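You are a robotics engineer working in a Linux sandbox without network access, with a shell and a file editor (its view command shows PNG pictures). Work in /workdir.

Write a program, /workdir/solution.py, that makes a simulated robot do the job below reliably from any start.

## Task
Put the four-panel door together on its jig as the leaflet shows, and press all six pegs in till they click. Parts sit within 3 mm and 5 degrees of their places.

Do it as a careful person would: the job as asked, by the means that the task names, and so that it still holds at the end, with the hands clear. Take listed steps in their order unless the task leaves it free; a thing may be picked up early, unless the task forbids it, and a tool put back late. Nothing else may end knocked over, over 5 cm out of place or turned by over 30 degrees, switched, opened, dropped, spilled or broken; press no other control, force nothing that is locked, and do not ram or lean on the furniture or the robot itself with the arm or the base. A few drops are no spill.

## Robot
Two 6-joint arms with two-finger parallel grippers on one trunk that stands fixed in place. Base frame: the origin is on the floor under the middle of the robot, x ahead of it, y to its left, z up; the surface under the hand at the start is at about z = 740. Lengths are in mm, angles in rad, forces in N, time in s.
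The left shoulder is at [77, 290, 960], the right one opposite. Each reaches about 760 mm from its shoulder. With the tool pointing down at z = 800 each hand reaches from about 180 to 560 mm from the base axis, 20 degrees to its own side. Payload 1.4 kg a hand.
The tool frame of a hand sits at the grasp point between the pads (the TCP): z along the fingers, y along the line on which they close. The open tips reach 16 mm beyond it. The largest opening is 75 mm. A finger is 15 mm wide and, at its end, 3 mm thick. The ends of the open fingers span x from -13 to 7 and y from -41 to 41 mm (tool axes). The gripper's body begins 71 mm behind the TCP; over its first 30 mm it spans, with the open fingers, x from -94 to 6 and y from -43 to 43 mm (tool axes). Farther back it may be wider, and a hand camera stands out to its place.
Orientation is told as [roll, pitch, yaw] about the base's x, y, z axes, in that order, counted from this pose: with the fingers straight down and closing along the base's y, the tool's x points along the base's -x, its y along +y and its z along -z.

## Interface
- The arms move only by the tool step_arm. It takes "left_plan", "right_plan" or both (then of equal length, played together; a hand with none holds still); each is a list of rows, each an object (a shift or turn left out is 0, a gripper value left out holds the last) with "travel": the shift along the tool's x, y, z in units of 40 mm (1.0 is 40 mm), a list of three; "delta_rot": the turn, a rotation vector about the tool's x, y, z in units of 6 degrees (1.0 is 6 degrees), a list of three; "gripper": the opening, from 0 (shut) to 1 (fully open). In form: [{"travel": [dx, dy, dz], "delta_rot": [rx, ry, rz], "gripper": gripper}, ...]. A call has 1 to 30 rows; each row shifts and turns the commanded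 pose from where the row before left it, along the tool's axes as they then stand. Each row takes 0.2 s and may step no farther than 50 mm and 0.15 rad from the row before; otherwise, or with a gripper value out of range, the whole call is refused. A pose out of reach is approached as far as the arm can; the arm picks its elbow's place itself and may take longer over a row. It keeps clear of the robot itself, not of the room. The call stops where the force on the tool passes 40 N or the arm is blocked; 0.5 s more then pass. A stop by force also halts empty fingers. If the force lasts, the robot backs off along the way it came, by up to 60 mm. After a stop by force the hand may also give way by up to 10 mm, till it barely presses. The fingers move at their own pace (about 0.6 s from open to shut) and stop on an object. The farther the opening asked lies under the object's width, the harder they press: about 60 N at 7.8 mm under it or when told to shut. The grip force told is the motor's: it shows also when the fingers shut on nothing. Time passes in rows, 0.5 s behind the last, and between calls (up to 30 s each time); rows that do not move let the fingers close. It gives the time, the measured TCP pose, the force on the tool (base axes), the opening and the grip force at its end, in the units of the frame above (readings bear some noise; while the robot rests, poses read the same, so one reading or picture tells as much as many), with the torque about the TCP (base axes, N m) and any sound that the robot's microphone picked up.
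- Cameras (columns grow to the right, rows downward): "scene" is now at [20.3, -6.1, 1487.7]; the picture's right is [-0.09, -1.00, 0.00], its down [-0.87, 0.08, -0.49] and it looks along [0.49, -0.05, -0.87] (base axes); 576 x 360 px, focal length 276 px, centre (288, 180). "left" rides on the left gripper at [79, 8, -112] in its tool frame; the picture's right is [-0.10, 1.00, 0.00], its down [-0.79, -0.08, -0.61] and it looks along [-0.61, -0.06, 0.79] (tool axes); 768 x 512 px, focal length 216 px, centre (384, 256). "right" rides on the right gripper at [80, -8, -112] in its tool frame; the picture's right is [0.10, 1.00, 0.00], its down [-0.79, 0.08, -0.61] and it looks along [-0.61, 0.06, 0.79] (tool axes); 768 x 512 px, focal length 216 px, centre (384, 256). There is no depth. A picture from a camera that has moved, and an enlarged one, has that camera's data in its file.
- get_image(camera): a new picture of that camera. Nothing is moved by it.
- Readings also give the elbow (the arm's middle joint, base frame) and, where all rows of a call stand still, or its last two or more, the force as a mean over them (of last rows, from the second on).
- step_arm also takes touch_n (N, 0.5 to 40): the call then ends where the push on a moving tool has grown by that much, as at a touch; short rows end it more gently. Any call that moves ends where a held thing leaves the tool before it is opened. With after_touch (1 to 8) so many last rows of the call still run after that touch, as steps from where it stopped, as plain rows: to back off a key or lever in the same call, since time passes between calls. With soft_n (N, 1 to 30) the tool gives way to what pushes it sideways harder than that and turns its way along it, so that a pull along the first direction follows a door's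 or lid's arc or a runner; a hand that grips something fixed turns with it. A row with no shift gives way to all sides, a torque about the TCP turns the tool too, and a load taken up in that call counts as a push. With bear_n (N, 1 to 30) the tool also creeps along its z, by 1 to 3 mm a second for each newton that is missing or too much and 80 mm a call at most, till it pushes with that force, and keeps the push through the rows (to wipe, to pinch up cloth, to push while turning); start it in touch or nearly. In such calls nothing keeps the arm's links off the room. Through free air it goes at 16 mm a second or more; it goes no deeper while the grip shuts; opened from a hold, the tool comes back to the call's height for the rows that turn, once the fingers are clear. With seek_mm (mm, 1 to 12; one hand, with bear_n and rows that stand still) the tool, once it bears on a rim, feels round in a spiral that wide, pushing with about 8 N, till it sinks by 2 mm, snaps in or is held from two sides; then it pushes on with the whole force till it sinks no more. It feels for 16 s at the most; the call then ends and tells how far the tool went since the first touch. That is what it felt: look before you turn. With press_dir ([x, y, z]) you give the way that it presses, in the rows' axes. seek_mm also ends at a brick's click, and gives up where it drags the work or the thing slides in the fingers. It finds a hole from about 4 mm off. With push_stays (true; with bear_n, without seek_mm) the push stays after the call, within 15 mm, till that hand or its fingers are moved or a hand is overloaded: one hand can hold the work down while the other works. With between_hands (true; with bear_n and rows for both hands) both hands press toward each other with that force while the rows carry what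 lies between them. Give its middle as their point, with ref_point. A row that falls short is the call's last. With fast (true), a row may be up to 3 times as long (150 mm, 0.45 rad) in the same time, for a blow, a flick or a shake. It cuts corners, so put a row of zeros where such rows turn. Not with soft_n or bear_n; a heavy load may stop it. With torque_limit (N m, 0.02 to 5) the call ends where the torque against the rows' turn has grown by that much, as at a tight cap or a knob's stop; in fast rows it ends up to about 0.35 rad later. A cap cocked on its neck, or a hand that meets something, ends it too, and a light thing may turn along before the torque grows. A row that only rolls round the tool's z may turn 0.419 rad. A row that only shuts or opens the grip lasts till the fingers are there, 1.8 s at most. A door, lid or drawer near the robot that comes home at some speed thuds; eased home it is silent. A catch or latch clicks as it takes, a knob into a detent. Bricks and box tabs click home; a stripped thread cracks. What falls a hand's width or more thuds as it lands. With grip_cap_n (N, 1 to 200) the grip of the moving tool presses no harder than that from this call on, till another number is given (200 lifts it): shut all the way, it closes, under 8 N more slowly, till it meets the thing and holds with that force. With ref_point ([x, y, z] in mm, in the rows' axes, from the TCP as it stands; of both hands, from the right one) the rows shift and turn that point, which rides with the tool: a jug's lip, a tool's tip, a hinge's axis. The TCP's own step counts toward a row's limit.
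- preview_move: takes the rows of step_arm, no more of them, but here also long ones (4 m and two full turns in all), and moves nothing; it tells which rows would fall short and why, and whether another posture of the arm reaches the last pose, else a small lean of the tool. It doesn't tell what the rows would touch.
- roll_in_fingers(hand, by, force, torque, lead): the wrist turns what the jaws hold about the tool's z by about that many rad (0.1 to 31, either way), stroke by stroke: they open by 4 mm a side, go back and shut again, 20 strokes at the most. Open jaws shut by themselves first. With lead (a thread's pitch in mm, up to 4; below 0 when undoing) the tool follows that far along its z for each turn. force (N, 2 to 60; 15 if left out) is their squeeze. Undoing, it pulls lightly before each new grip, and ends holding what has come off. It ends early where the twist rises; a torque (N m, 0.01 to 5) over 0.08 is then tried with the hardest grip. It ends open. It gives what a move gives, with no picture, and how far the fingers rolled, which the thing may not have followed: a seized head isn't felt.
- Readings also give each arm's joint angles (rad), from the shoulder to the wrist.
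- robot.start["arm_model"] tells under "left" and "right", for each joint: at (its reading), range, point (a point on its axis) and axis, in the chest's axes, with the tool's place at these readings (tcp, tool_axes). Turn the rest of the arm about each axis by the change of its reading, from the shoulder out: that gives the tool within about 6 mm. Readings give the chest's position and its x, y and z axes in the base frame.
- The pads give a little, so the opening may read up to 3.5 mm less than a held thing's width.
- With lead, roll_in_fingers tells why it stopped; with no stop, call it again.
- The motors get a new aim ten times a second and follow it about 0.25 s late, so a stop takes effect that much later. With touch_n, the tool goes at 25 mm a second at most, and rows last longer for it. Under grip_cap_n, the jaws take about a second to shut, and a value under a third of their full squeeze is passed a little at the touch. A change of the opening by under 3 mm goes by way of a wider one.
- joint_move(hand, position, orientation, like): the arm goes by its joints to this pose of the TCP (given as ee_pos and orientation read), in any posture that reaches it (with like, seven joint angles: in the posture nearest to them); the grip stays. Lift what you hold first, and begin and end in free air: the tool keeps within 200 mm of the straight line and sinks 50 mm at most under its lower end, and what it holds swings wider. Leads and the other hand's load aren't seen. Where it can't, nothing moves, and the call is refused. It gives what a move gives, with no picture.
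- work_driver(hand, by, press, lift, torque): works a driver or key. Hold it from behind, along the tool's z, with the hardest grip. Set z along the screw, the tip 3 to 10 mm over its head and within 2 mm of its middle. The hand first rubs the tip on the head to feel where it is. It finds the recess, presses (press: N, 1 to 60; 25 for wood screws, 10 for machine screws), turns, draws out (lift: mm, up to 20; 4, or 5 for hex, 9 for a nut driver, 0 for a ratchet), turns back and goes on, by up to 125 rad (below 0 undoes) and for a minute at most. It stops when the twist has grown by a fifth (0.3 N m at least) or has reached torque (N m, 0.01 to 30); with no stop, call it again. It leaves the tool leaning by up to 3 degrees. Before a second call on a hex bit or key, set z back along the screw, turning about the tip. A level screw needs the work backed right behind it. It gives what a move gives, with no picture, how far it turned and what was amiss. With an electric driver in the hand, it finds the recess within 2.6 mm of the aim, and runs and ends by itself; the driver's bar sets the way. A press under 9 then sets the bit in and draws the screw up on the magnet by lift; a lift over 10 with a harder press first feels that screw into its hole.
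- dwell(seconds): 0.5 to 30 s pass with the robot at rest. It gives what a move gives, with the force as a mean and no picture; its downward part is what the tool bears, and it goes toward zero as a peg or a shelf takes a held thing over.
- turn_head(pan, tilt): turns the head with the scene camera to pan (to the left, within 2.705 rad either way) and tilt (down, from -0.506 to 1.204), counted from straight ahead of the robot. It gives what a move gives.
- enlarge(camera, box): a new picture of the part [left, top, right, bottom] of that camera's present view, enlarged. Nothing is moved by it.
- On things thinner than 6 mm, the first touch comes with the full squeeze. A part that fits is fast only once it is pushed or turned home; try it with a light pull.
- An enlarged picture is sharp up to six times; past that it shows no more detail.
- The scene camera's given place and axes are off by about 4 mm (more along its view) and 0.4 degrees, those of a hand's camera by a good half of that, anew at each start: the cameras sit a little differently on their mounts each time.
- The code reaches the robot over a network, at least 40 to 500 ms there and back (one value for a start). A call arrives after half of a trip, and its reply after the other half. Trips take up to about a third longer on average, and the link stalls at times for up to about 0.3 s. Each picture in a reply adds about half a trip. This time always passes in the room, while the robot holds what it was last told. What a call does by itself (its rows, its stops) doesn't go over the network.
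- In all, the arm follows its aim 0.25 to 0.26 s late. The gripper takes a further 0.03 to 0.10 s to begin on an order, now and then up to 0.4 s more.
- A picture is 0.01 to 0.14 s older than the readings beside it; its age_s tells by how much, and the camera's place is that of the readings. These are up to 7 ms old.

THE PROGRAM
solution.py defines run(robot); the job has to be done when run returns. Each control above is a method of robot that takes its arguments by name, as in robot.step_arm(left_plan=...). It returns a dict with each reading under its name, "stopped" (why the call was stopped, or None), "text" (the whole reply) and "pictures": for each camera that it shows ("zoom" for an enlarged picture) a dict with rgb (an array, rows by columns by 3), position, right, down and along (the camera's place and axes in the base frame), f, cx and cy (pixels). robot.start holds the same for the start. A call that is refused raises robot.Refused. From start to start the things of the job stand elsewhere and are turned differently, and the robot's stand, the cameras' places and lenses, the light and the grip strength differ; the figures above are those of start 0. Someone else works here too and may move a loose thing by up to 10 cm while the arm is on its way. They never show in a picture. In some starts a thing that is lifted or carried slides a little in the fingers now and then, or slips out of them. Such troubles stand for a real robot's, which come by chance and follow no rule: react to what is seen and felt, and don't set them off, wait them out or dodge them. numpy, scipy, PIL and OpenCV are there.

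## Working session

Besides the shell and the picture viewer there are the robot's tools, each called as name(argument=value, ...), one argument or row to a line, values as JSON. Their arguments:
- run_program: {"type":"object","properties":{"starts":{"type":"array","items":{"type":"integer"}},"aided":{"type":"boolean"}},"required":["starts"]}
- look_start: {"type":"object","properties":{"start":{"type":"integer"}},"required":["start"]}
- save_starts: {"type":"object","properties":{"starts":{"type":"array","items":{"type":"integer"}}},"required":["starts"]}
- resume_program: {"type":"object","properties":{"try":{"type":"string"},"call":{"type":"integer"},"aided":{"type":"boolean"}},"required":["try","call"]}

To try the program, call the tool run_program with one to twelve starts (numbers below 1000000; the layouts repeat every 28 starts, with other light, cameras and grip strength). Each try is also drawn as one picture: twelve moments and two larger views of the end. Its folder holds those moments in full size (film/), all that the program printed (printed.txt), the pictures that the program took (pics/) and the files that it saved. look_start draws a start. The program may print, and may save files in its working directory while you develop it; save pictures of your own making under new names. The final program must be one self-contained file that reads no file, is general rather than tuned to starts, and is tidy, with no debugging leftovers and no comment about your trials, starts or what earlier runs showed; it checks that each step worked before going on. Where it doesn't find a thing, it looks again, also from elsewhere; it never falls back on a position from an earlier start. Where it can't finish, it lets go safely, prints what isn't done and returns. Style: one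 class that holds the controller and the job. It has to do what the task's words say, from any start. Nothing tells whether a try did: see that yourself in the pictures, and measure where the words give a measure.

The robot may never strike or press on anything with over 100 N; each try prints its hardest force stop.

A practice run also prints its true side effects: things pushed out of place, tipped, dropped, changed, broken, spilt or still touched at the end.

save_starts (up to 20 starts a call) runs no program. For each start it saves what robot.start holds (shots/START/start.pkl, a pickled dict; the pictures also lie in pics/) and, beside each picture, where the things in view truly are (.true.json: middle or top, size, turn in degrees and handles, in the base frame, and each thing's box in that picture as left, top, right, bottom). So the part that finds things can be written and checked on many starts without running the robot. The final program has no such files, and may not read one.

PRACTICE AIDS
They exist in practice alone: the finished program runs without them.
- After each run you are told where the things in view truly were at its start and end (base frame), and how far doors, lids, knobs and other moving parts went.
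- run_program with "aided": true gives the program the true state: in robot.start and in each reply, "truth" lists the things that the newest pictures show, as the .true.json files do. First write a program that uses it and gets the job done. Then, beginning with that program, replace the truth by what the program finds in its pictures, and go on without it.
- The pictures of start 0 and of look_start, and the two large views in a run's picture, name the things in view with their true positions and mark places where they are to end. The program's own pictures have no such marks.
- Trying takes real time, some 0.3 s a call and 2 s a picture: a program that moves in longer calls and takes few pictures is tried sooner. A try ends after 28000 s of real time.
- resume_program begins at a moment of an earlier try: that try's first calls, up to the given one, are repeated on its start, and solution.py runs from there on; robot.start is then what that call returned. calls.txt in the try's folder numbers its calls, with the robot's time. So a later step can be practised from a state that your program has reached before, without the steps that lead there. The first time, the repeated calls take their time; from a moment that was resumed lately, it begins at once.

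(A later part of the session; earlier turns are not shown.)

```bash
cd /workdir && cat src/60_plan.py src/70_handle.py
```

```text
    # ---------------------------------------------------------------- planning

    def room(self, arm, poses):
        """How far the joints stay from their limits at true TCP poses."""
        back = pose(-arm.shift)
        return self.joints(arm, back @ poses, self.joints(arm, back @ self.tool(arm))[0] - arm.q)[1]

    def gaps(self, points, ignore=None):
        """Distance of points from the things on the table. Clutter is taken to rise from its rim."""
        gap = self.sample(self.clutter, (points - TABLE_MAP[0, 0])[..., 1::-1] / CELL + .5)
        gap = np.minimum(np.maximum(gap, .8 * gap + .6 * (points[..., 2] - TABLE_Z - 20)), 30)
        low = points[..., 2] < TABLE_Z + 70
        for t in self.things:
            kind = "room for a peg" if t.kind == "peg" else t.kind
            reach = SHAPES[kind].radius + 30
            near = low & (abs(points[..., 1] - t.pose[1, 3]) < reach) & (abs(points[..., 0] - t.pose[0, 3]) < reach)
            if t is not ignore and not t.rides and near.any():
                gap[near] = np.minimum(gap[near], self.distance(kind, apply(inv(t.pose), points[near])))
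        return gap

    def clearance(self, poses, opening, ignore=None, off_table=True, held=np.zeros((0, 3))):
        """The least room round the hand and points of what it holds. All but its body may be let near the table."""
        if not len(poses):
            return np.zeros(0)
        jaw = FINGER + (0, opening / 2, 0)
        points = np.tensordot(poses[:, :3, :3], np.vstack([held, jaw, jaw * (1, -1, 1), BODY]), (2, 1)).swapaxes(1, 2)
        points = points + poses[:, None, :3, 3]
        height = points[..., 2] - TABLE_Z
        height[:, :-len(BODY)] += 0 if off_table else 20
        gap = np.minimum(self.gaps(points, ignore), height)
        gap[:, -len(BODY):] -= 8
        return gap.min(1)

    def grasp_costs(self, part, places, spare=SPARE_OPENING, fine=False):
        """For each arm and grasp, the cost of holding the part at all these places; inf where it can't.

        Fine work is dearer near the ends of an arm's reach.
        """
        ways = GRASPS[part.kind]
        poses = np.array(places)[:, None] @ ways.poses
        room = np.array([self.room(arm, poses).min(0) for arm in self.arms.values()])
        gap, reached = np.zeros(len(ways.cost)), room.max(0) > .05
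        if reached.any():
            gap[reached] = np.min([self.clearance(T[reached], ways.width + spare, part) for T in poses], 0)
        cost = ways.cost + .15 / np.clip(room, .01, .3) + 4 / np.clip(gap, 1, 6) + 50 * fine * np.maximum(.2 - room, 0)
        return np.where((room > .05) & (gap > 2.5), cost, np.inf)

    @staticmethod
    def turns_for(part, y):
        """The turns, 0 or half round, in which a part may go into its place."""
        if part.kind == "stile":
            return [0]
        if part.kind == "rail":
            return [turn for turn, side in ((0, 1), (np.pi, -1)) if part.groove == -side * np.sign(y)]
        return [0, np.pi]

    def slot_costs(self, part, slots):
        """The cost of each arm and grasp for sliding a part in, by its place and its turn."""
        start, end = SLIDES[part.kind]
        unfit = np.where(GRASPS[part.kind].rakes, np.inf, 0)
        return {(slot, turn): unfit + self.grasp_costs(
                    part, self.jig.pose @ flats((start, end, end), slot[2] + np.array([0, -4, 4]), BOARD, turn), 6, True)
                for slot in slots for turn in self.turns_for(part, slot[2])}

    def free_spots(self, part):
        """Poses on the open table, before the robot, where a part can be passed on or gripped anew."""
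        size = SHAPES[part.kind].corners[:, :2].max(0) + 10
        outline = np.array([(x, y, 9, 1) for x, y in itertools.product(*(np.linspace(-s, s, int(s / 8) + 2) for s in size))])
        x, y, yaw = np.meshgrid(range(260, 581, 40), range(-560, 561, 40), np.arange(12) * np.pi / 6)
        spots = flats(x, y, TABLE_Z, yaw).reshape(-1, 4, 4)
        points = (spots @ outline.T).swapaxes(1, 2)[..., :3]
        aside = self.distance("room to work", apply(inv(self.jig.pose), points)).min(1) > 0
        return spots[aside & (self.gaps(points, part).min(1) > 12) & (points[..., 0].min(1) > 215)]

    def route(self, part, there):
        """The cheapest way of a part to a place, given the costs there, or to a spot where it is put down first."""
        arms, ways = list(self.arms.values()), GRASPS[part.kind].poses
        here = self.grasp_costs(part, [part.pose])
        routes = [(here + cost, None, slot, turn) for (slot, turn), cost in there.items()]
        if there and np.isfinite(here.min()) and min(r[0].min() for r in routes) > 7:
            onward = np.min(list(there.values()), 0)
            spots = self.free_spots(part)
            reach = np.array([self.room(arm, spots[:, None] @ ways) for arm in arms]).swapaxes(0, 1)
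            reach = np.where(reach > .05, .15 / np.clip(reach, .01, .3), np.inf)
            rough = (here + reach).min((1, 2)) + (onward + reach).min((1, 2))
            for spot in spots[np.argsort(rough + np.hypot(spots[:, 0, 3] - 350, spots[:, 1, 3]) / 400)[:20]]:
                cost = self.grasp_costs(part, [spot])
                routes.append((here + cost + (cost + onward).min() + 2, spot, None, 0))
        cost, spot, slot, turn = min(routes, key=lambda r: r[0].min(), default=(here + np.inf, None, None, 0))
        arm, way = np.unravel_index(cost.argmin(), cost.shape)
        return SimpleNamespace(part=part, cost=cost.min(), arm=arms[arm], grasp=ways[way], spot=spot, slot=slot, turn=turn)

    # ---------------------------------------------------------------- handling parts

    def use(self, arm):
        """Clear the way for an arm."""
        for other in self.arms.values():
            if other is not arm and not other.parked:
                self.park(other)

    def loose(self, kind):
        return [t for t in self.things if t.kind == kind and not t.placed]

    def sight(self, arm, part, **options):
        """Look at a part that has to be in view."""
        tool = self.look(arm, [part], **options)
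        if tool is None or not self.seen(part):
            if part.kind == "peg":
                part.fallen = True
            else:
                self.forget(part)
            raise Setback("the %s isn't where it was" % part.kind)
        return tool

    def approach(self, arm, part, place, opening, heights):
        """Come down toward a TCP pose given in a part's axes, looking at the part from each height."""
        self.use(arm)
        self.travel(arm, self.above(arm, part.pose @ place, heights[0]), grip=opening)
        self.sight(arm, part)
        planned = None
        for _ in range(3):
            goal = part.pose @ place
            if self.room(arm, goal) < .01 or self.clearance(goal[None], opening, part)[0] < 0:
                break
            if planned is not None and np.linalg.norm(twist(planned, goal) * LEVER) < 10:
                return tool
            self.glide(arm, self.above(arm, goal, heights[1]))
            planned, tool = goal, self.sight(arm, part)
        raise Setback("the %s lies differently" % part.kind)

    def pick(self, arm, part, grasp):
        """Grip a part and measure how it sits in the fingers."""
        width = GRASPS[part.kind].width
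        self.approach(arm, part, grasp, width + SPARE_OPENING, (65, 22))
        self.glide(arm, part.pose @ grasp, stride=10)
        self.settle(arm, part.pose @ grasp, 1.5, 3)
        self.set_grip(arm, 0, grip_cap_n=GRASPS[part.kind].force)
        if not -4.5 < arm.width - width < 2.5:
            raise Setback("the fingers missed the %s" % part.kind)
        self.look(arm, [part])
        arm.held, arm.grasp, arm.origin = part, inv(self.tool(arm)) @ part.pose, part.pose
        part.rides, part.fallen, part.doubt = True, False, RESTING

    def let_go(self, arm, level, spare):
        """Open the fingers from a part that rests at this height, and rise."""
        part, tool = arm.held, self.tool(arm)
        T = tool @ arm.grasp
        self.set_grip(arm, arm.width + spare)
        part.pose, part.rides, arm.held = flat(*T[:2, 3], level, yaw_of(T)), False, None
        self.glide(arm, self.above(arm, tool, 30), stride=10, free=False)

    def put_down(self, arm, spot):
        part = arm.held
        self.use(arm)
        self.travel(arm, self.above(arm, spot @ inv(arm.grasp), 25))
        self.look(arm)
        self.glide(arm, moved(spot, [0, 0, -2]) @ inv(arm.grasp), stride=8, free=False)
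        self.let_go(arm, spot[2, 3], SPARE_OPENING)
        self.look(arm, [part])

    def lay_open(self, part):
        """Move a part to where it can be seen from all sides."""
        cost = self.grasp_costs(part, [part.pose])
        if not np.isfinite(cost.min()):
            return self.nudge(part) if part.fallen else self.fetch(part)
        side, way = np.unravel_index(cost.argmin(), cost.shape)
        arm = self.arms[HANDS[side]]
        self.pick(arm, part, GRASPS[part.kind].poses[way])
        self.release(arm)

    def bring(self, kind, uses):
        """Pick up a part, by way of the table if need be. Returns the arm and the place that the part is for.

        uses tells for a part what each arm and grasp costs at each place.
        """
        for _ in range(9):
            costs = [(self.grasp_costs(part, [part.pose]).min(), part) for part in self.loose(kind)]
            handy = [part for cost, part in sorted(costs, key=lambda pair: pair[0]) if np.isfinite(cost)]
            far = [part for cost, part in costs if not np.isfinite(cost)]
            if kind == "rail" and handy and handy[0].groove is None:
                if not self.inspect(handy[0]):
                    self.lay_open(handy[0])
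                continue
            routes = (self.route(part, uses(part)) for part in handy)
            route = next((route for route in routes if np.isfinite(route.cost)), None)
            if route is None and not far:
                for part in handy:
                    part.groove = None
                raise Setback("no fitting %s can be found and gripped" % kind)
            if route is None:
                self.fetch(min(far, key=lambda part: part.pose[0, 3]))
                continue
            self.trace("route", route.slot, route.cost, route.arm.name, route.part.pose[:2, 3], route.grasp[:3, 3], route.grasp[:3, 2],
                       route.spot is not None and (route.spot[:2, 3], yaw_of(route.spot)))
            arm, part = route.arm, route.part
            self.pick(arm, part, route.grasp)
            if route.spot is None:
                arm.grasp, arm.origin = [arm.grasp, arm.origin] @ flat(0, 0, 0, route.turn)
                part.groove = part.groove and part.groove * round(np.cos(route.turn))
                return arm, route.slot
            self.put_down(arm, route.spot)
        raise Setback("the %s can't be gripped the right way" % kind)

    def held_at(self, arm, lead, x, y, yaw, z, force):
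        """The TCP's goal for a point lead of the held part to be at (x, y) on the jig and bear on it; yaw in degrees."""
        T = self.jig.pose @ flat(x, y, BOARD + z, np.radians(yaw))
        return self.bearing(arm, T @ inv(arm.grasp @ flat(*lead)), self.jig.pose[:3, :2] @ force, apply(T, (0, 0, THICK / 2)))

    def on_jig(self, part, point=(0, 0, 0)):
        return apply(inv(self.jig.pose) @ part.pose, point)

    def rails(self):
        """The rails on the jig, from right to left."""
        return sorted((t for t in self.things if t.kind == "rail" and t.placed), key=lambda t: self.on_jig(t)[1])

    def stile(self):
        return next(t for t in self.things if t.kind == "stile")

    def caught(self, part, slot):
        """Whether a part lies in line with its place, and so far in that it can be pushed home."""
        T = inv(self.jig.pose) @ part.pose
        x, y, z = T[:3, 3]
        return CAUGHT[part.kind] < x < slot[1] + 5 and abs(y - slot[2]) < 10 and z < BOARD + 6 and abs(T[1, 0]) < .12

    def enter_rail(self, arm, slot):
        """Put one corner of the tenon into the mortise, bring it to that side, then straighten and push."""
        part, (_, home, y) = arm.held, slot

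        def goal(x, aside, yaw=0, z=-1, force=(0, 0)):
            return self.held_at(arm, (RAIL_END, 0), x, y + aside, yaw, z, force)

        self.travel(arm, goal(-24, 3, 8, 28))
        self.look(arm)
        for low, force in ((-1.5, .7), (-1, 1.5), (-3, 2), (0, 3), (-5, 3)):
            self.glide(arm, goal(-22, 3, 8, 7))
            self.look(arm)
            self.glide(arm, goal(-17, 3, 8, low - 3.5), goal(8, 3, 8, low, (force, 0)), stride=4, free=False)
            self.glide(arm, goal(8, 2, 8, low, (force, 0)), goal(8, -6, 8, low, (force, -2 * force)),
                       goal(12, -5, 2, low, (force, -force)), goal(18, -3, force=(force, 0)), goal(27, 0, force=(force, 0)),
                       stride=4, free=False)
            self.look(arm, learn=False)
            self.trace("rail", part, force)
            if 10 < home - self.on_jig(part)[0] < 14:
                self.glide(arm, goal(22, 0, force=(3, 0)), stride=4, free=False)
                self.look(arm, learn=False)
                self.trace("rail again", part)
            if self.caught(part, slot):
                self.glide(arm, goal(22 - max(home - self.on_jig(part)[0], 0), 0, -np.sign(y)), stride=3, free=False)
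                self.let_go(arm, TABLE_Z + BOARD, 12)
                return
            self.glide(arm, goal(-15, 0, 0, 0), stride=6, free=False)
        raise Setback("the rail's tenon doesn't go in")

    def enter_between_rails(self, arm, slot):
        """Lead a panel or muntin in between the rails' tenons, outer corner first, and on into the grooves."""
        part, side = arm.held, int(np.sign(slot[2]))
        lead, rails = 27.3 if part.kind == "panel" else 4.6, [self.rails()[k] for k in (1, 1 + side)]

        def goal(x, y, yaw=0, z=0, force=0):
            return self.held_at(arm, (lead, 0), x, y + drift, -side * yaw, z, (force, 0))

        drift = 0
        self.travel(arm, goal(-146, slot[2], 6, 28))
        self.look(arm, rails)
        for low, force in ((0, 0), (-2, .7), (0, 1.5), (-4, 2)):
            self.glide(arm, goal(-145, slot[2], 6, 7))
            self.look(arm, rails)
            inner, outer = (self.on_jig(rail, (-RAIL_END, 0, 0)) for rail in rails)
            play = side * (outer[1] - inner[1]) - 2 * (TENON_SIDE + TONGUE_SIDE)
            first = outer[1] - side * (TENON_SIDE + TONGUE_SIDE + max(3, play / 2))
            middle = inner[1] + side * (TENON_SIDE + TONGUE_SIDE + max(2, play / 2))
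            x = max(inner[0], outer[0])
            self.trace("play", inner, outer, play)
            self.glide(arm, goal(x - 11, first, 6, low - 1.5), stride=5, free=False)
            self.glide(arm, goal(x + 1, first, 6, low), goal(x + 1, middle + side, 6, low), goal(x + 10, middle, 0, low - 1.5),
                       goal(x + 17, middle, 0, low - 1.5, force), stride=3, free=False)
            self.look(arm, rails, learn=False)
            self.trace("between", part, *rails)
            front = self.on_jig(part, (lead, 0, 0))
            if front[0] > x + 5 and front[2] < BOARD + 5:
                self.glide(arm, goal(-84, (2 * middle + slot[2]) / 3, 0, low - 1.5, force), stride=3, free=False)
                self.look(arm, rails, learn=False)
                self.trace("entered", part, *rails)
            if self.caught(part, slot):
                self.let_go(arm, TABLE_Z + BOARD, 8)
                return
            self.glide(arm, goal(-143, middle, 0, 0), stride=6, free=False)
            drift -= np.clip(.7 * (front[1] - middle), -3, 3)
        raise Setback("the %s doesn't go in between the rails" % part.kind)

    def enter_stile(self, arm, slot):
        """Tap the stile aslant onto the three tenons, one after the other. Each that is in follows it sideways."""
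        part, rails = arm.held, self.rails()
        side = 1 if inv(arm.grasp)[1, 3] > 0 else -1
        taps = {k: iter(enumerate(TAPS)) for k in (-side, 0, side)}
        slants, drift = {-side: (4, 4), 0: (4, 3.2), side: (2.6, 0)}, 0

        def tenon(k):
            return self.on_jig(rails[k + 1], (-RAIL_END, 0, 0))

        def mortise(k):
            return self.on_jig(part, (17, k * RAIL_PITCH, 0)) - tenon(k)

        def goal(k, depth, aside, slant, z=-.5, force=(0, 0)):
            return self.held_at(arm, (17, k * RAIL_PITCH), *tenon(k)[:2] + (depth, aside), side * slant, z, force)

        self.travel(arm, goal(-side, -8, 0, 4, 25))
        self.look(arm, rails)
        self.glide(arm, goal(-side, -6, 0, 4, 6))
        self.look(arm, rails)
        self.glide(arm, goal(-side, -6, 0, 4, -1.5), stride=5, free=False)
        while (k := next((k for k in taps if mortise(k)[0] < 8.3), None)) is not None:
            count, (aside, sweep) = next(taps[k], (None, (0, 0)))
            if count is None:
                raise Setback("the stile doesn't go onto the tenons")
            (slant, last), y, sweep = slants[k], aside + drift, side * sweep
            self.glide(arm, goal(k, min(mortise(k)[0], 3), y - sweep, slant, force=(-.6, 0)), goal(k, 9, y - sweep, slant),
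                       goal(k, 9, y + sweep, slant, force=(.5, sweep / 3)),
                       goal(k, 11.5, y + sweep / 2, last, force=(min(1.5 + count / 2, 5), 0)), stride=2.5, free=False)
            self.look(arm, rails, learn=False)
            self.trace("tapped", k, count, aside, sweep, round(drift, 1), mortise(k), part, [round(tenon(j)[1], 1) for j in (-1, 0, 1)])
            drift -= 0 if sweep else np.clip(.7 * (mortise(k)[1] - aside), -3, 3)
        self.glide(arm, goal(0, 11, -tenon(0)[1], 0), stride=2.5, free=False)
        self.look(arm, learn=False)
        self.let_go(arm, TABLE_Z + BOARD, 6)

    def vantages(self, x, y):
        """Bring a hand's camera over a point of the jig, in one way after the other."""
        ways = [(arm, self.jig.pose @ grasp_pose(x, y, yaw, tilt, 70), abs(yaw) + 2 * abs(tilt - .2) + 3 * arm.parked)
                for arm in self.arms.values() for yaw in (0, -.5, .5) for tilt in (.2, .4, .6)]
        ways.sort(key=lambda way: way[2] + .15 / np.clip(self.room(*way[:2]), 1e-3, .3))
        for arm, goal, _ in ways[:3]:
            self.use(arm)
            self.travel(arm, goal, grip=75)
            yield arm
        raise Setback("the door can't be made out")

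    def overlook(self, targets, x=-95, y=0):
        """Look at things on the jig from above a point of it; from elsewhere too if they don't show."""
        for arm in self.vantages(x, y):
            if self.look(arm, targets) is not None and all(self.seen(t) for t in targets):
                return

    def seek(self, arm, part, guesses):
        """Look for a part on the jig at one pose after the other. Returns whether it was found."""
        before = part.pose
        for part.pose in guesses:
            if self.look(arm, [part] + self.rails()) is not None and self.seen(part):
                return True
        part.pose = before
        return False

    def push_stance(self, start, end, level):
        """The cost, the arm and the first TCP pose of the best way to move the shut fingertips over the jig."""
        way = np.r_[end - start, 0]
        poses = np.array([grasp_pose(0, 0, np.arctan2(way[1], way[0]) + turn, tilt, 4 + level)
                          for turn in (np.pi / 2, -np.pi / 2) for tilt in np.arange(-.3, .65, .1)])
        poses[:, :2, 3] = start - 12 * poses[:, :2, 2]
        poses, ends = self.jig.pose @ poses, self.jig.pose @ pose(way) @ poses
        awkward = 4 / np.clip(self.clearance(poses, 0), .1, 6) + 4 * (np.tile(np.arange(-.3, .65, .1), 2) - .2) ** 2
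        cost = np.array([awkward + .15 / np.clip(self.room(arm, np.array([poses, ends])).min(0), 1e-3, .3) + 2 * arm.parked
                         for arm in self.arms.values()])
        side, k = np.unravel_index(cost.argmin(), cost.shape)
        return cost.min(), self.arms[HANDS[side]], poses[k]

    def push(self, start, end, targets, missing=None, level=BOARD):
        """Move the shut fingertips from start to end, both in the jig's axes, and lift them again.

        With missing, a function that tells how far the work has yet to go, they creep on till it is there.
        """
        start, end = np.array(start, float), np.array(end, float)
        cost, arm, first = self.push_stance(start, end, level)
        ahead = unit(end - start)

        def tips(at, z=0):
            return moved(first, self.jig.pose[:3, :3] @ np.r_[at - start, z])

        self.trace("push", arm.name, first[:3, 2], cost)
        self.use(arm)
        self.travel(arm, tips(start, 22), grip=0)
        self.look(arm, targets)
        self.glide(arm, tips(start), stride=10)
        self.glide(arm, tips(end), stride=4, free=False)
        for _ in range(10 if missing else 0):
            self.look(arm, targets, learn=False)
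            self.trace("creep", end, missing(), *targets)
            if missing() < .4 or not all(self.seen(t) for t in targets):
                break
            end = end + ahead * np.clip(.7 * missing(), .8, 1.5)
            self.glide(arm, tips(end), free=False)
        self.glide(arm, tips(end - 12 * ahead), tips(end - 12 * ahead, 35), stride=10, free=False)
        return arm

    def nudge(self, part):
        """Push a fallen part off what it leans on, or topple it from its edge, the way that leaves it most level."""
        others = [thing("room for a peg", t.pose) if t.kind == "peg" else t for t in self.without(part)]
        outline, normal = apply(part.pose, SHAPES[part.kind].edges[:, :3]), part.pose[:3, 2]
        yaw, on_edge, options = yaw_of(part.pose), abs(normal[2]) < .45, []
        for angle, length in itertools.product(yaw + np.arange(8) * np.pi / 4, (25, 50, 90)):
            axes = flat(*outline[:, :2].mean(0), TABLE_Z, angle)
            local = apply(inv(axes), outline)
            met = local[abs(local[:, 1]) < 5]
            rear, top = met[:, 0].min(), met[met[:, 0] < met[:, 0].min() + 12, 2].max()
            lane = apply(axes, [(x, y, 0) for x in np.arange(rear - 17, rear + length, 3) for y in (-8, 0, 8)])
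            level = self.ground(lane, others).max() - TABLE_Z
            rests = [self.rested(part.kind, *apply(axes, (x, 0, 0))[:2], yaw, others) for x in np.linspace(0, length, 7)]
            heights, uphill = np.array([T[2, 3] for T in rests]) - TABLE_Z, -normal @ axes[:3, 0]
            if level < top - 6 and np.diff(heights).max() < 3 and (on_edge or uphill < .14):
                level = max(level, top - 14) if on_edge else level
                start, end = apply(inv(self.jig.pose) @ axes, [(rear - 12, 0, 0), (rear + length - 3, 0, 0)])[:, :2]
                cost = self.push_stance(start, end, level)[0] + heights[-1] / 4 + 30 * np.linalg.norm(rests[-1][2, :2])
                cost += length * (1 + 2 * np.cos(angle)) / 50 - 5 * on_edge * abs(uphill) + self.random.uniform(0, 3)
                options.append((cost, start, end, level, rests[-1]))
        cost, start, end, level, rest = min(options, key=lambda option: option[0], default=[np.inf] * 5)
        self.trace("nudge", cost, start, end, level)
        if cost > 55:
            raise Setback("the fallen %s can neither be gripped nor pushed" % part.kind)
        self.push(start, end, [part], level=level)
        part.pose = rest
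        self.forget(part)
        self.survey()

    def seat(self, part):
        """Push a part along the jig till it sits in its place."""
        _, home, y = part.placed
        rear = SHAPES[part.kind].corners[:, 0].max() + 3
        spots = (-90, 90) if part.kind == "stile" else (0,)
        for extra in (8, 12, 16, 22, None):
            backs = [self.on_jig(part, (0, spot, 0)) for spot in spots]
            short = [home - back[0] for back in backs]
            part.seated = max(short) < (1 if part.kind in ("stile", "rail") else 2) + .7 * (extra is None)
            if part.seated:
                return
            if extra is None:
                raise Setback("the %s doesn't go home" % part.kind)
            x, aside, _ = backs[np.argmax(short)] if min(short) < 1 else self.on_jig(part)
            pusher = self.push((x - rear - 8, aside), (home - rear + extra, aside), [part])
            way = twist(part.pose, self.jig.pose @ flat(home, y, BOARD))
            guesses = [moved(part.pose, way * share) for share in np.linspace(1, 0, int(max(short) / 15) + 2)]
            any(self.seek(arm, part, guesses) for arm in itertools.chain([pusher], self.vantages(home, y)))
            self.trace("pushed", part, *self.rails())

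    def close_rails(self):
        """Push the end rails in against the panels, so that the three tenons stand as the stile's mortises do."""
        rails = self.rails()
        self.overlook(rails)
        for side in (1, -1):
            rail = rails[1 + side]
            splay = side * (self.on_jig(rail, (-RAIL_END, 0, 0)) - self.on_jig(rails[1], (-RAIL_END, 0, 0)))[1] - RAIL_PITCH
            self.trace("splay", side, splay, *rails)
            if splay > 1.5:
                self.push((-98, self.on_jig(rail, (-42, 0, 0))[1] + side * 28), (-98, side * (RAIL_PITCH + 16.6)), [rail])
                self.overlook(rails)

    def square(self, within):
        """Push the loose stile along itself till the door is square within so many mm."""
        stile = self.stile()
        for _ in range(4):
            self.overlook([stile], -110)
            x, y, _ = self.on_jig(stile)
            self.trace("square", stile)
            if abs(y) < within:
                return
            side = np.sign(y)
            self.push((x, y + side * 141), (x, y + side * 133), [stile], lambda: side * self.on_jig(stile)[1])
        if abs(y) > 2:
            raise Setback("the door stays out of square")
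```

```bash
cd /workdir && cat src/40_motion.py src/75_fetch.py
```

```text
    def error_basis(self, arm, read, travelled):
        """How the offsets of the tool, the joints and the base show at the TCP."""
        q = self.joints(arm, read)[0]
        J, R = self.jacobian(arm, q), read[:3, :3]
        basis = np.c_[block_diag(1.5 * R, .01 * R), JOINT_OFFSET * J, .015 * J[:, 1:4] * np.sin(np.cumsum(q[1:4])),
                      .002 * J * np.clip(arm.slack + (q - arm.q) / BACKLASH, -1, 1), np.diag(BASE_OFFSET)]
        return SimpleNamespace(q=q, basis=basis, local=.003 * J, travelled=travelled)

    @staticmethod
    def error_covariance(points):
        """How the hand's errors at these points of its way go together."""
        basis, local = np.vstack([p.basis for p in points]), np.vstack([p.local for p in points])
        q, way = np.array([p.q for p in points]), np.array([p.travelled for p in points])
        alike = np.exp(-((q[:, None] - q) ** 2).sum(-1) / (2 * .5 ** 2))
        recent = np.exp(-abs(way[:, None] - way) / 200)
        K = basis @ basis.T + local @ local.T * np.kron(alike, np.ones((6, 6)))
        return K + np.kron(recent + .003 * np.eye(len(points)), np.diag([1, 1, .7, .004, .004, .004]) ** 2)

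    def learn(self, arm, tool):
        """Take note of where a look found the TCP, and of the share of its error that is a shift of the whole arm."""
        arm.looks = arm.looks[-29:] + [self.error_basis(arm, arm.read, arm.travelled)]
        arm.looks[-1].error = twist(arm.read, tool)
        weights = np.linalg.solve(self.error_covariance(arm.looks), np.concatenate([p.error for p in arm.looks]))
        arm.shift = (BASE_OFFSET ** 2 * weights.reshape(-1, 6).sum(0))[:3]

    def hand_error(self, arm, read):
        """Mean and covariance of the twist from a read pose to the true one, learnt from the looks."""
        ahead = np.linalg.norm(twist(arm.read, read) * LEVER)
        K = self.error_covariance(arm.looks + [self.error_basis(arm, read, arm.travelled + ahead)])
        if not arm.looks:
            return np.zeros(6), K
        gain = np.linalg.solve(K[:-6, :-6], K[:-6, -6:]).T
        return gain @ np.concatenate([p.error for p in arm.looks]), K[-6:, -6:] - gain @ K[:-6, -6:]

    def tool(self, arm):
        """Where the TCP truly is."""
        return moved(arm.read, self.hand_error(arm, arm.read)[0])

    def aim(self, arm, goal):
        """The pose to be read when the TCP is truly at the goal."""
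        read = goal
        for _ in range(3):
            read = moved(goal, -self.hand_error(arm, read)[0])
        return read

    # ---------------------------------------------------------------- moving

    def play(self, arm, poses, grip=None, **options):
        """Send commanded poses, a row each, rounded as the robot rounds them. Returns the reply of the last call."""
        rows, last = [], arm.command
        for T in poses:
            start, change = last, twist(last, T)
            count = int(max(np.linalg.norm(change[:3]) / 48, np.linalg.norm(change[3:]) / .145)) + 1
            for k in range(1, count + 1):
                step = twist(np.eye(4), inv(last) @ moved(start, change * k / count))
                shift, degrees = np.round(step[:3], 1), np.round(np.degrees(step[3:]), 2)
                rows.append({"travel": (shift / 40).tolist(), "delta_rot": (degrees / 6).tolist()})
                last = last @ pose(shift, np.radians(degrees))
        if grip is not None:
            rows[0]["gripper"] = float(np.clip(grip / 75, 0, 1))
        for k in range(0, len(rows), 30):
            reply = self.note(self.robot.step_arm(**{arm.name + "_plan": rows[k:k + 30]}, **options))
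            if reply["stopped"]:
                arm.command = arm.read.copy()
                if arm.held and "left the tool" in reply["stopped"]:
                    self.lose(arm)
                return reply
        arm.command = last
        return reply

    def forget(self, part):
        """Give up what is known of a thing, so that the next survey searches for it."""
        self.things = self.without(part)
        if part.kind in GRASPS:
            self.lost.append(part)

    def lose(self, arm):
        """Take note that a thing is no longer between the fingers."""
        part, arm.held = arm.held, None
        part.pose = self.tool(arm) @ arm.grasp
        self.trace("lost", part)
        self.forget(part)
        raise Setback("the %s slipped out of the %s hand" % (part.kind, arm.name))

    @staticmethod
    def burden(q):
        """How much the joints' lag is scaled in a posture: the shoulder's grows as the arm reaches out."""
        return np.array([1, max(np.sin(np.cumsum(q[1:4]) - (0, KINK, 0)) @ (.88, .5, .13), .5), 1, 1, 1, 1])

    def follow(self, arm, path, free=True, **options):
        """Lead the joints along a path, ahead of their friction. In free air their lag is learnt."""
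        rest, poses, joint = arm.q, [], np.arange(6)
        for q in path:
            turns = abs(q - rest) > LEAST_TURN
            arm.way, rest = np.where(turns, q > rest, arm.way), np.where(turns, q, rest)
            poses.append(self.forward(arm, q + arm.lag[arm.way, joint] * self.burden(q)))
        far, arm.parked = abs(rest - arm.q) > .01, False
        reply = self.play(arm, poses, **options)
        miss = np.linalg.norm(twist(arm.read, self.forward(arm, path[-1])) * LEVER)
        if reply["stopped"] or miss > (45 if free else 75):
            raise Setback("the %s arm was held up" % arm.name)
        self.trace("follow", arm, path, free, far)
        if free and miss < 20:
            arm.lag[arm.way, joint] += .4 * far * (path[-1] - arm.q) / self.burden(arm.q)
            arm.lag = np.clip(arm.lag, LAG - .018, LAG + .018)
        return reply

    def line(self, arm, start, end, stride):
        """Joint angles along the straight line between two read poses, easing in at the end."""
        change = twist(start, end)
        length = np.linalg.norm(change * LEVER * (1, 1, 1, 2, 2, 2))
        shares = np.linspace(0, 1, int(length / stride) + 2)[1:]
        if length * shares[0] > 8:
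            shares = np.insert(shares, -1, 1 - 3 / length)
        return [self.joints(arm, moved(start, change * share))[0] for share in shares]

    def glide(self, arm, *goals, stride=20, **options):
        """Move in straight lines through true poses."""
        stops = [arm.read] + [self.aim(arm, goal) for goal in goals]
        return self.follow(arm, [q for a, b in zip(stops, stops[1:]) for q in self.line(arm, a, b, stride)], **options)

    def settle(self, arm, goal, within=1.0, tries=4):
        """Nudge the TCP till it rests at a true pose. Returns how far off it stays."""
        target = self.aim(arm, goal)
        for _ in range(tries):
            if not within < np.linalg.norm(twist(arm.read, target) * LEVER) < 10:
                break
            self.play(arm, [moved(arm.command, twist(arm.read, target))])
        return np.linalg.norm(twist(arm.read, target) * LEVER)

    def bearing(self, arm, goal, force, point):
        """The pose to aim for so that the springy joints, held back at the goal, bear on a point with this force."""
        J = self.jacobian(arm, arm.q)
        return moved(goal, J @ (J.T @ np.r_[force, np.cross(point - goal[:3, 3], force)] / STIFFNESS))

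    def press(self, arm, force):
        """Bear straight down with this force, by the joints' own springiness."""
        q = arm.q - force * self.jacobian(arm, arm.q)[2] / STIFFNESS
        return self.play(arm, [self.forward(arm, q + .7 * arm.lag[(q > arm.q).astype(int), np.arange(6)])] * 2)

    def cruising(self, arm, T):
        """The pose lifted till the hand and what it holds pass over everything on the table."""
        load = np.zeros((1, 3))
        if arm.held:
            load = apply(T @ inv(arm.read) @ self.tool(arm) @ arm.grasp, SHAPES[arm.held.kind].corners) - T[:3, 3]
        hangs = (np.maximum(np.hypot(load[:, 0], load[:, 1]) - 100, 0) / 10 - load[:, 2]).max()
        return self.raised(arm, T, CRUISE_Z + max(hangs - 25, 0))

    def raised(self, arm, T, z):
        """The pose lifted to a height, drawn toward the arm's base where it would be out of reach."""
        T = moved(T, [0, 0, max(z - T[2, 3], 0)])
        inward = unit((arm.base - T[:3, 3]) * (1, 1, 0))
        options = [moved(T, inward * d) for d in range(0, 90, 6)]
        return max(options, key=lambda option: min(self.joints(arm, option)[1], .06))

    def above(self, arm, goal, height):
        """A true pose within reach, so much higher than the goal."""
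        read = self.aim(arm, goal)
        return moved(goal, self.raised(arm, read, read[2, 3] + height)[:3, 3] - read[:3, 3])

    def travel(self, arm, goal, grip=None):
        """Go to a true pose over everything that lies on the table."""
        target = self.aim(arm, goal)
        up, over = self.cruising(arm, arm.read), self.cruising(arm, target)
        a, b = self.joints(arm, up)[0], self.joints(arm, over)[0]
        count = int(max(abs(b - a) / (.07, .08, .1, .1, .1, .13))) + 1
        swing = [self.forward(arm, a + (b - a) * k / count) for k in range(1, count + 1)]
        path = (self.line(arm, arm.read, up, 25) + [self.joints(arm, self.cruising(arm, T))[0] for T in swing]
                + self.line(arm, over, target, 20))
        return self.follow(arm, path, grip=grip)

    def set_grip(self, arm, width, **options):
        return self.play(arm, [arm.command], grip=width, **options)

    def park(self, arm):
        """Move a hand out of the head's view. What it holds stays low over the table."""
        low = moved(grasp_pose(300, -arm.side * 500, arm.side * .1, .8), (0, 0, CRUISE_Z - 20))
        self.travel(arm, low if arm.held else pose((190, -arm.side * 520, 1000)) @ DOWN)
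        arm.parked = True

    # ---------------------------------------------------------------- pushing far parts within reach

    @staticmethod
    def pusher(kind, rake=None):
        """The shut fingertips as a means to push, or the far end of the stile, held at the TCP pose rake.

        Its axes lie on the table, x pointing outward. It has stances for pushes to the right and to the left,
        and three outlines, as complex numbers: the least and the most that meets a part, and what must clear it.
        """
        if rake is None:
            leans = np.arange(-.3, .8, .15)
            stances = np.array([[pose(turn=(0, -lean, 0)) @ DOWN @ flat(0, 0, 0, turn) for lean in leans]
                                for turn in (-np.pi / 2, np.pi / 2)])
            stances[..., :3, 3] = (0, 0, 5) - stances[..., :3, :3] @ (.75, 0, 16)
            return SimpleNamespace(rake=False, stances=stances, awkward=.2 * abs(leans - .2), slants=(.45, 1.57, 2.7),
                                   outlines=[-np.linspace(0, length, 3) + 0j for length in (0, 8, 16)], radius=5,
                                   opening=0, edges=np.zeros((0, 3)))
        side = -np.sign(rake[1, 3])
        hold = inv(flat(0, side * 129, 0, side * np.pi / 2)) @ rake
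        pitches = np.arange(.22, .72, .06)
        stances = np.array([[pose((0, 0, -1), (0, pitch, 0)) @ hold for pitch in pitches]] * 2)
        lengths = (16, 34, 75) if kind == "panel" else (26, 52, 75)
        return SimpleNamespace(
            rake=True, stances=stances, awkward=pitches - .22, slants=(.95, 1.57, 2.2), radius=3, opening=34,
            outlines=[(np.linspace(0, -length, 7)[:, None] + (14j, -14j)).ravel() for length in lengths],
            edges=apply(inv(hold), [(x, y, 0) for x in range(5, -240, -14) for y in (-17, 17)]))

    def stance_costs(self, arm, pusher, places, heading, left, part):
        """The TCP poses with the pusher at places in each stance, and what a push costs there."""
        poses = flats(places.real, places.imag, TABLE_Z, heading)[..., None, :, :] @ pusher.stances[left]
        room = np.minimum(self.room(arm, poses) / .2, 1)
        gap, near = np.zeros(room.shape), room > (.15 if pusher.rake else .4)
        gap[near] = self.clearance(poses[near], pusher.opening, part, False, pusher.edges) / 10
        cost = 2 - np.minimum(room, gap) + 5 * np.maximum(.45 - room, 0) + pusher.awkward
        return poses, np.where(gap > .45, cost, 100)

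    def strokes(self, kind, pusher, headings, yaws):
        """Straight pushes of a part that lies at the origin at these yaws, each with two ways it may turn out."""
        heading, left, slant, share = (a.ravel() for a in np.meshgrid(
            range(len(headings)), (0, 1), pusher.slants, np.linspace(-.8, .8, 5), indexing="ij"))
        facing = np.exp(1j * headings[heading])
        way, axes = facing * np.exp(1j * slant * (2 * left - 1)), np.exp(1j * yaws)[:, None]
        corners = SHAPES[kind].corners
        half, spread = corners[:, :2].max(0), np.linalg.norm(corners[corners[:, 2] == 0][0, :2])

        def gap(z):
            return self.distance(kind, np.stack([z.real, z.imag, np.full(z.shape, 9)], -1)) - pusher.radius

        breadth = abs((way / axes).imag) * half[0] + abs((way / axes).real) * half[1]
        start = way * (1j * share * breadth - 180) - facing * pusher.outlines[0].mean()
        for _ in range(20):
            start += way * np.maximum(gap((start[..., None] + facing[:, None] * pusher.outlines[2]) / axes[..., None]).min(-1) - 8, 0)
        points = np.array([(start + aside * way)[..., None] + facing[:, None] * outline
                           for aside, outline in zip((-3j, 3j), pusher.outlines)])
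        shift, yaw, ends = np.zeros(points.shape[:-1], complex), np.zeros(points.shape[:-1]) + yaws[:, None], []
        for length in range(1, 121):
            axes = np.exp(1j * yaw)
            at = (points + (way * length - shift)[..., None]) / axes[..., None]
            at = np.take_along_axis(at, gap(at).argmin(-1)[..., None], -1)[..., 0]
            normal = np.exp(1j * np.angle(gap(at - .5) - gap(at + .5) + 1j * (gap(at - .5j) - gap(at + .5j))))
            lever = 1j * (at + pusher.radius * normal) / spread
            sticking = way / axes - lever * (way / axes * lever.conj()).real / (1 + abs(lever) ** 2)
            force = normal * np.exp(1j * np.clip(np.angle(sticking / normal), -FRICTION_ANGLE, FRICTION_ANGLE))
            spin = (force * lever.conj()).real
            size = np.maximum(-gap(at), 0) / np.maximum(((force + lever * spin) / normal).real, .3)
            shift, yaw = shift + size * force * axes, yaw + size * spin / spread
            if length in (25, 45, 75, 120):
                ends.append((heading, left, start, start + way * length, shift, yaw))
        return SimpleNamespace(**{name: np.concatenate(column, -1) for name, column in zip(
            ("heading", "left", "start", "end", "shift", "yaw"), zip(*ends))})

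    @staticmethod
    def cells(chart, x, y, shift=0j, yaw=0):
        """Where in a chart's flattened tables the poses lie that are so far from x and y."""
        (nx, ny, turns), corner = chart.blocked.shape, chart.places[0, 0]
        i, j = (np.clip(np.rint(d / 10), 0, n - 1).astype(np.int32)
                for d, n in ((x + shift.real - corner.real, nx), (y + shift.imag - corner.imag, ny)))
        return i * ny * turns + np.rint(np.multiply(yaw, turns / np.pi)).astype(np.int32) % turns + j * turns

    def stroke_costs(self, chart, strokes, x, y, yaws):
        """The cost of every push of the part at these poses."""
        table = (2 * strokes.heading + strokes.left).astype(np.int32) * chart.places.size
        cost = np.maximum(*[chart.costs.take(self.cells(chart, x, y, at) // chart.blocked.shape[2] + table)
                            for at in (strokes.start, strokes.end)])
        halfway = self.cells(chart, x, y, strokes.shift.mean(0) / 2, (yaws[:, None] + strokes.yaw.mean(0)) / 2)
        return cost + abs(strokes.end - strokes.start).astype(np.float32) / 200 + chart.blocked.take(halfway)

    def push_chart(self, arm, pusher, part, relief):
        """For the poses round a part: how many pushes it takes till it can be gripped. relief is what other means take."""
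        x, y = part.pose[0, 3] + np.arange(-140, 101, 10)[:, None], part.pose[1, 3] + np.arange(-380, 381, 10)
        yaws = np.arange(18) * np.pi / 18
        poses = flats(x[..., None], y[:, None], TABLE_Z, yaws)
        half = SHAPES[part.kind].corners[:, :2].max(0)
        rim = np.array([(a * half[0], b * half[1], 6, 1) for a in (-1, -.5, 0, .5, 1) for b in (-1, -.5, 0, .5, 1)
                        if max(abs(a), abs(b)) == 1])
        gap = self.gaps((poses @ rim.T).swapaxes(-1, -2)[..., :3], part).min(-1)
        chart = SimpleNamespace(
            arm=arm, rake=pusher.rake, places=x + 1j * y, blocked=np.clip(6 - gap, 0, 12).astype(np.float32) / 2,
            headings=np.arctan2(*(part.pose[:3, 3] - arm.base)[1::-1]) + np.arange(-2, 3) * .33 - .2 * arm.side * pusher.rake)
        chart.blocked[[0, -1]] = chart.blocked[:, [0, -1]] = 30
        chart.costs = np.array([self.stance_costs(arm, pusher, chart.places, heading, left, part)[1].min(-1)
                                for heading in chart.headings for left in (0, 1)], np.float32)
        ready, ways = np.zeros(gap.shape, bool), GRASPS[part.kind]
        for taker, grasp in itertools.product(self.arms.values(), ways.poses[ways.handy]):
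            tried = ~ready & (gap > 0) & (abs(chart.places - complex(*taker.base[:2])) < 720)[..., None]
            tried[tried] = self.room(taker, poses[tried] @ grasp) > .15
            ready[tried] = self.clearance(poses[tried] @ grasp, ways.width + SPARE_OPENING, part) > 4
        strokes, x, y = self.strokes(part.kind, pusher, chart.headings, yaws), x[..., None, None], y[:, None, None]
        cost = self.stroke_costs(chart, strokes, x, y, yaws)
        first, second = (self.cells(chart, x, y, *outcome) for outcome in zip(strokes.shift, strokes.yaw))
        steps = np.where(ready, 0, relief)
        for _ in range(20):
            chart.steps = gaussian_filter(steps + chart.blocked, .6, mode=("nearest", "nearest", "wrap")).astype(np.float32)
            steps = np.array([(c + (chart.steps.take(a) + chart.steps.take(b)) / 2).min(-1) for c, a, b in zip(cost, first, second)])
            steps = np.where(ready, 0, np.minimum(steps, relief))
        chart.relieved = (steps == relief) & (steps < 30)
        chart.cost = self.best_stroke(chart, pusher, part).cost
        chart.rank = chart.cost + .5 * pusher.rake + 2 * self.futile.count((part.kind, arm.name, pusher.rake))
        return chart

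    def best_chart(self, part):
        """The chart of the arm and the means by which a part is soonest fetched, if need be in a relay with others."""
        charts, means, ways, relief = [], [], GRASPS["stile"], 30.0
        for rake, arm in itertools.product((None, ways.poses[ways.rakes][0]), self.arms.values()):
            distance = np.linalg.norm(part.pose[:2, 3] - arm.base[:2])
            if distance < 700 if rake is None else (500 < distance < 820 and part.kind != "stile" and self.loose("stile")):
                means.append((arm, self.pusher(part.kind, rake)))
        for enough in (4.5, 10):
            for arm, pusher in means:
                if all(chart.rank > enough for chart in charts):
                    charts.append(self.push_chart(arm, pusher, part, relief))
                    self.trace("chart", arm.name, charts[-1].rake, round(float(charts[-1].rank), 1))
            relief = np.min([chart.steps + 2 for chart in charts], 0, initial=30)
        if not any(np.isfinite(chart.cost) for chart in charts):
            raise Setback("the %s lies beyond reach" % part.kind)
        return min(charts, key=lambda chart: chart.rank)

    def best_stroke(self, chart, pusher, part):
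        """The most useful push: its cost, the TCP poses along it, its heading, and where it should leave the part."""
        (x, y), yaws = part.pose[:2, 3], np.array([yaw_of(part.pose)])
        strokes = self.strokes(part.kind, pusher, chart.headings, yaws)
        goals, yaw = complex(x, y) + strokes.shift[:, 0], strokes.yaw[:, 0]
        at = (goals - chart.places[0, 0]) / 10
        cost = self.stroke_costs(chart, strokes, x, y, yaws)[0] + np.mean(map_coordinates(
            chart.steps, [at.real, at.imag, yaw * 18 / np.pi], order=1, mode="grid-wrap"), 0)
        cost[(abs(strokes.shift[:, 0]) + 30 * abs(yaw - yaws)).mean(0) < 10] = np.inf
        for k in np.argsort(cost)[:60]:
            line, heading = complex(x, y) + np.linspace(strokes.start[0, k], strokes.end[0, k], 7), chart.headings[strokes.heading[k]]
            poses, costs = self.stance_costs(chart.arm, pusher, line, heading, strokes.left[k], part)
            poses = poses[:, costs.max(0).argmin()]
            if max(cost[k], costs.max(0).min()) < 30 and self.clearance(poses[:1], pusher.opening, None, False, pusher.edges)[0] > 2:
                self.trace("stroke", round(float(cost[k]), 1), line[[0, -1]].view(float), round(np.degrees(heading)), costs.max(0).argmin(), round(costs.max(0).min(), 2))
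                goal = flat(goals[:, k].mean().real, goals[:, k].mean().imag, TABLE_Z, yaw[:, k].mean())
                return SimpleNamespace(cost=cost[k], poses=poses, heading=heading, goal=goal)
        return SimpleNamespace(cost=np.inf)

    def stroke(self, arm, part, poses, heading):
        """Come in from the robot's side, lower the pusher beside a part, push, and leave. Returns whether it got through."""
        inward = np.array([-140 * np.cos(heading), -140 * np.sin(heading), 35]) * bool(arm.held)
        ahead = unit(poses[-1, :3, 3] - poses[0, :3, 3])
        self.use(arm)
        self.travel(arm, self.above(arm, moved(poses[0], inward), 65), grip=0)
        self.look(arm)
        self.glide(arm, self.above(arm, poses[0], 60), self.above(arm, poses[0], 26))
        planned = part.pose
        self.look(arm, [part])
        poses = flat(*part.pose[:2, 3] - planned[:2, 3]) @ poses
        self.glide(arm, poses[0], stride=8, free=False)
        self.trace("lowered", twist(poses[0], self.tool(arm)) * (1, 1, 1, 57, 57, 57))
        self.glide(arm, *poses[1:], stride=8, free=False)
        short = (poses[-1, :3, 3] - self.tool(arm)[:3, 3]) @ ahead
        self.trace("pushed", twist(poses[-1], self.tool(arm)) * (1, 1, 1, 57, 57, 57))
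        through = bool(short < 16)
        back = moved(poses[-1], -ahead * (10 if through else 10 + short))
        clear = self.above(arm, back, 60)
        self.glide(arm, *[moved(poses[-1], ahead * max(short, 0))] * through, back, clear, moved(clear, inward),
                   stride=12, free=False)
        return through

    def fetch(self, part):
        """Push a part that can't be gripped where it lies, stroke by stroke, till it can or other means are due."""
        chart, expected = self.best_chart(part), part.pose
        arm, lain, through = chart.arm, [], True
        if chart.rake:
            costs = np.where(GRASPS["stile"].rakes & np.array([[other is arm] for other in self.arms.values()]), 0, np.inf)
            self.bring("stile", lambda stile: {(None, 0): costs})
        for count in range(16):
            if count or chart.rake:
                self.survey()
                part = min(self.loose(part.kind), key=lambda t: np.linalg.norm(t.pose[:3, 3] - expected[:3, 3]), default=None)
                if part is None:
                    raise Setback("a part is lost from sight")
                self.trace("stroked", part.pose[:2, 3], round(np.degrees(yaw_of(part.pose))), twist(expected, part.pose)[:2],
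                           round(np.degrees(wrap(2 * (yaw_of(part.pose) - yaw_of(expected))) / 2)))
            if self.grasp_costs(part, [part.pose]).min() < 4 + count / 2:
                break
            lain.append(np.r_[part.pose[:2, 3], 20 * np.cos(2 * yaw_of(part.pose)), 20 * np.sin(2 * yaw_of(part.pose))])
            if count > through and np.ptp(lain[-2 - through:], axis=0).max() < 8:
                self.futile.append((part.kind, arm.name, chart.rake))
                break
            stroke = self.best_stroke(chart, self.pusher(part.kind, inv(arm.grasp) if arm.held else None), part)
            relieved = count and chart.relieved.take(self.cells(chart, *part.pose[:2, 3], 0j, yaw_of(part.pose)))
            if relieved or stroke.cost > chart.cost + (4 if count else 20):
                break
            through, expected = self.stroke(arm, part, stroke.poses, stroke.heading), stroke.goal
        if arm.held:
            self.release(arm)
```

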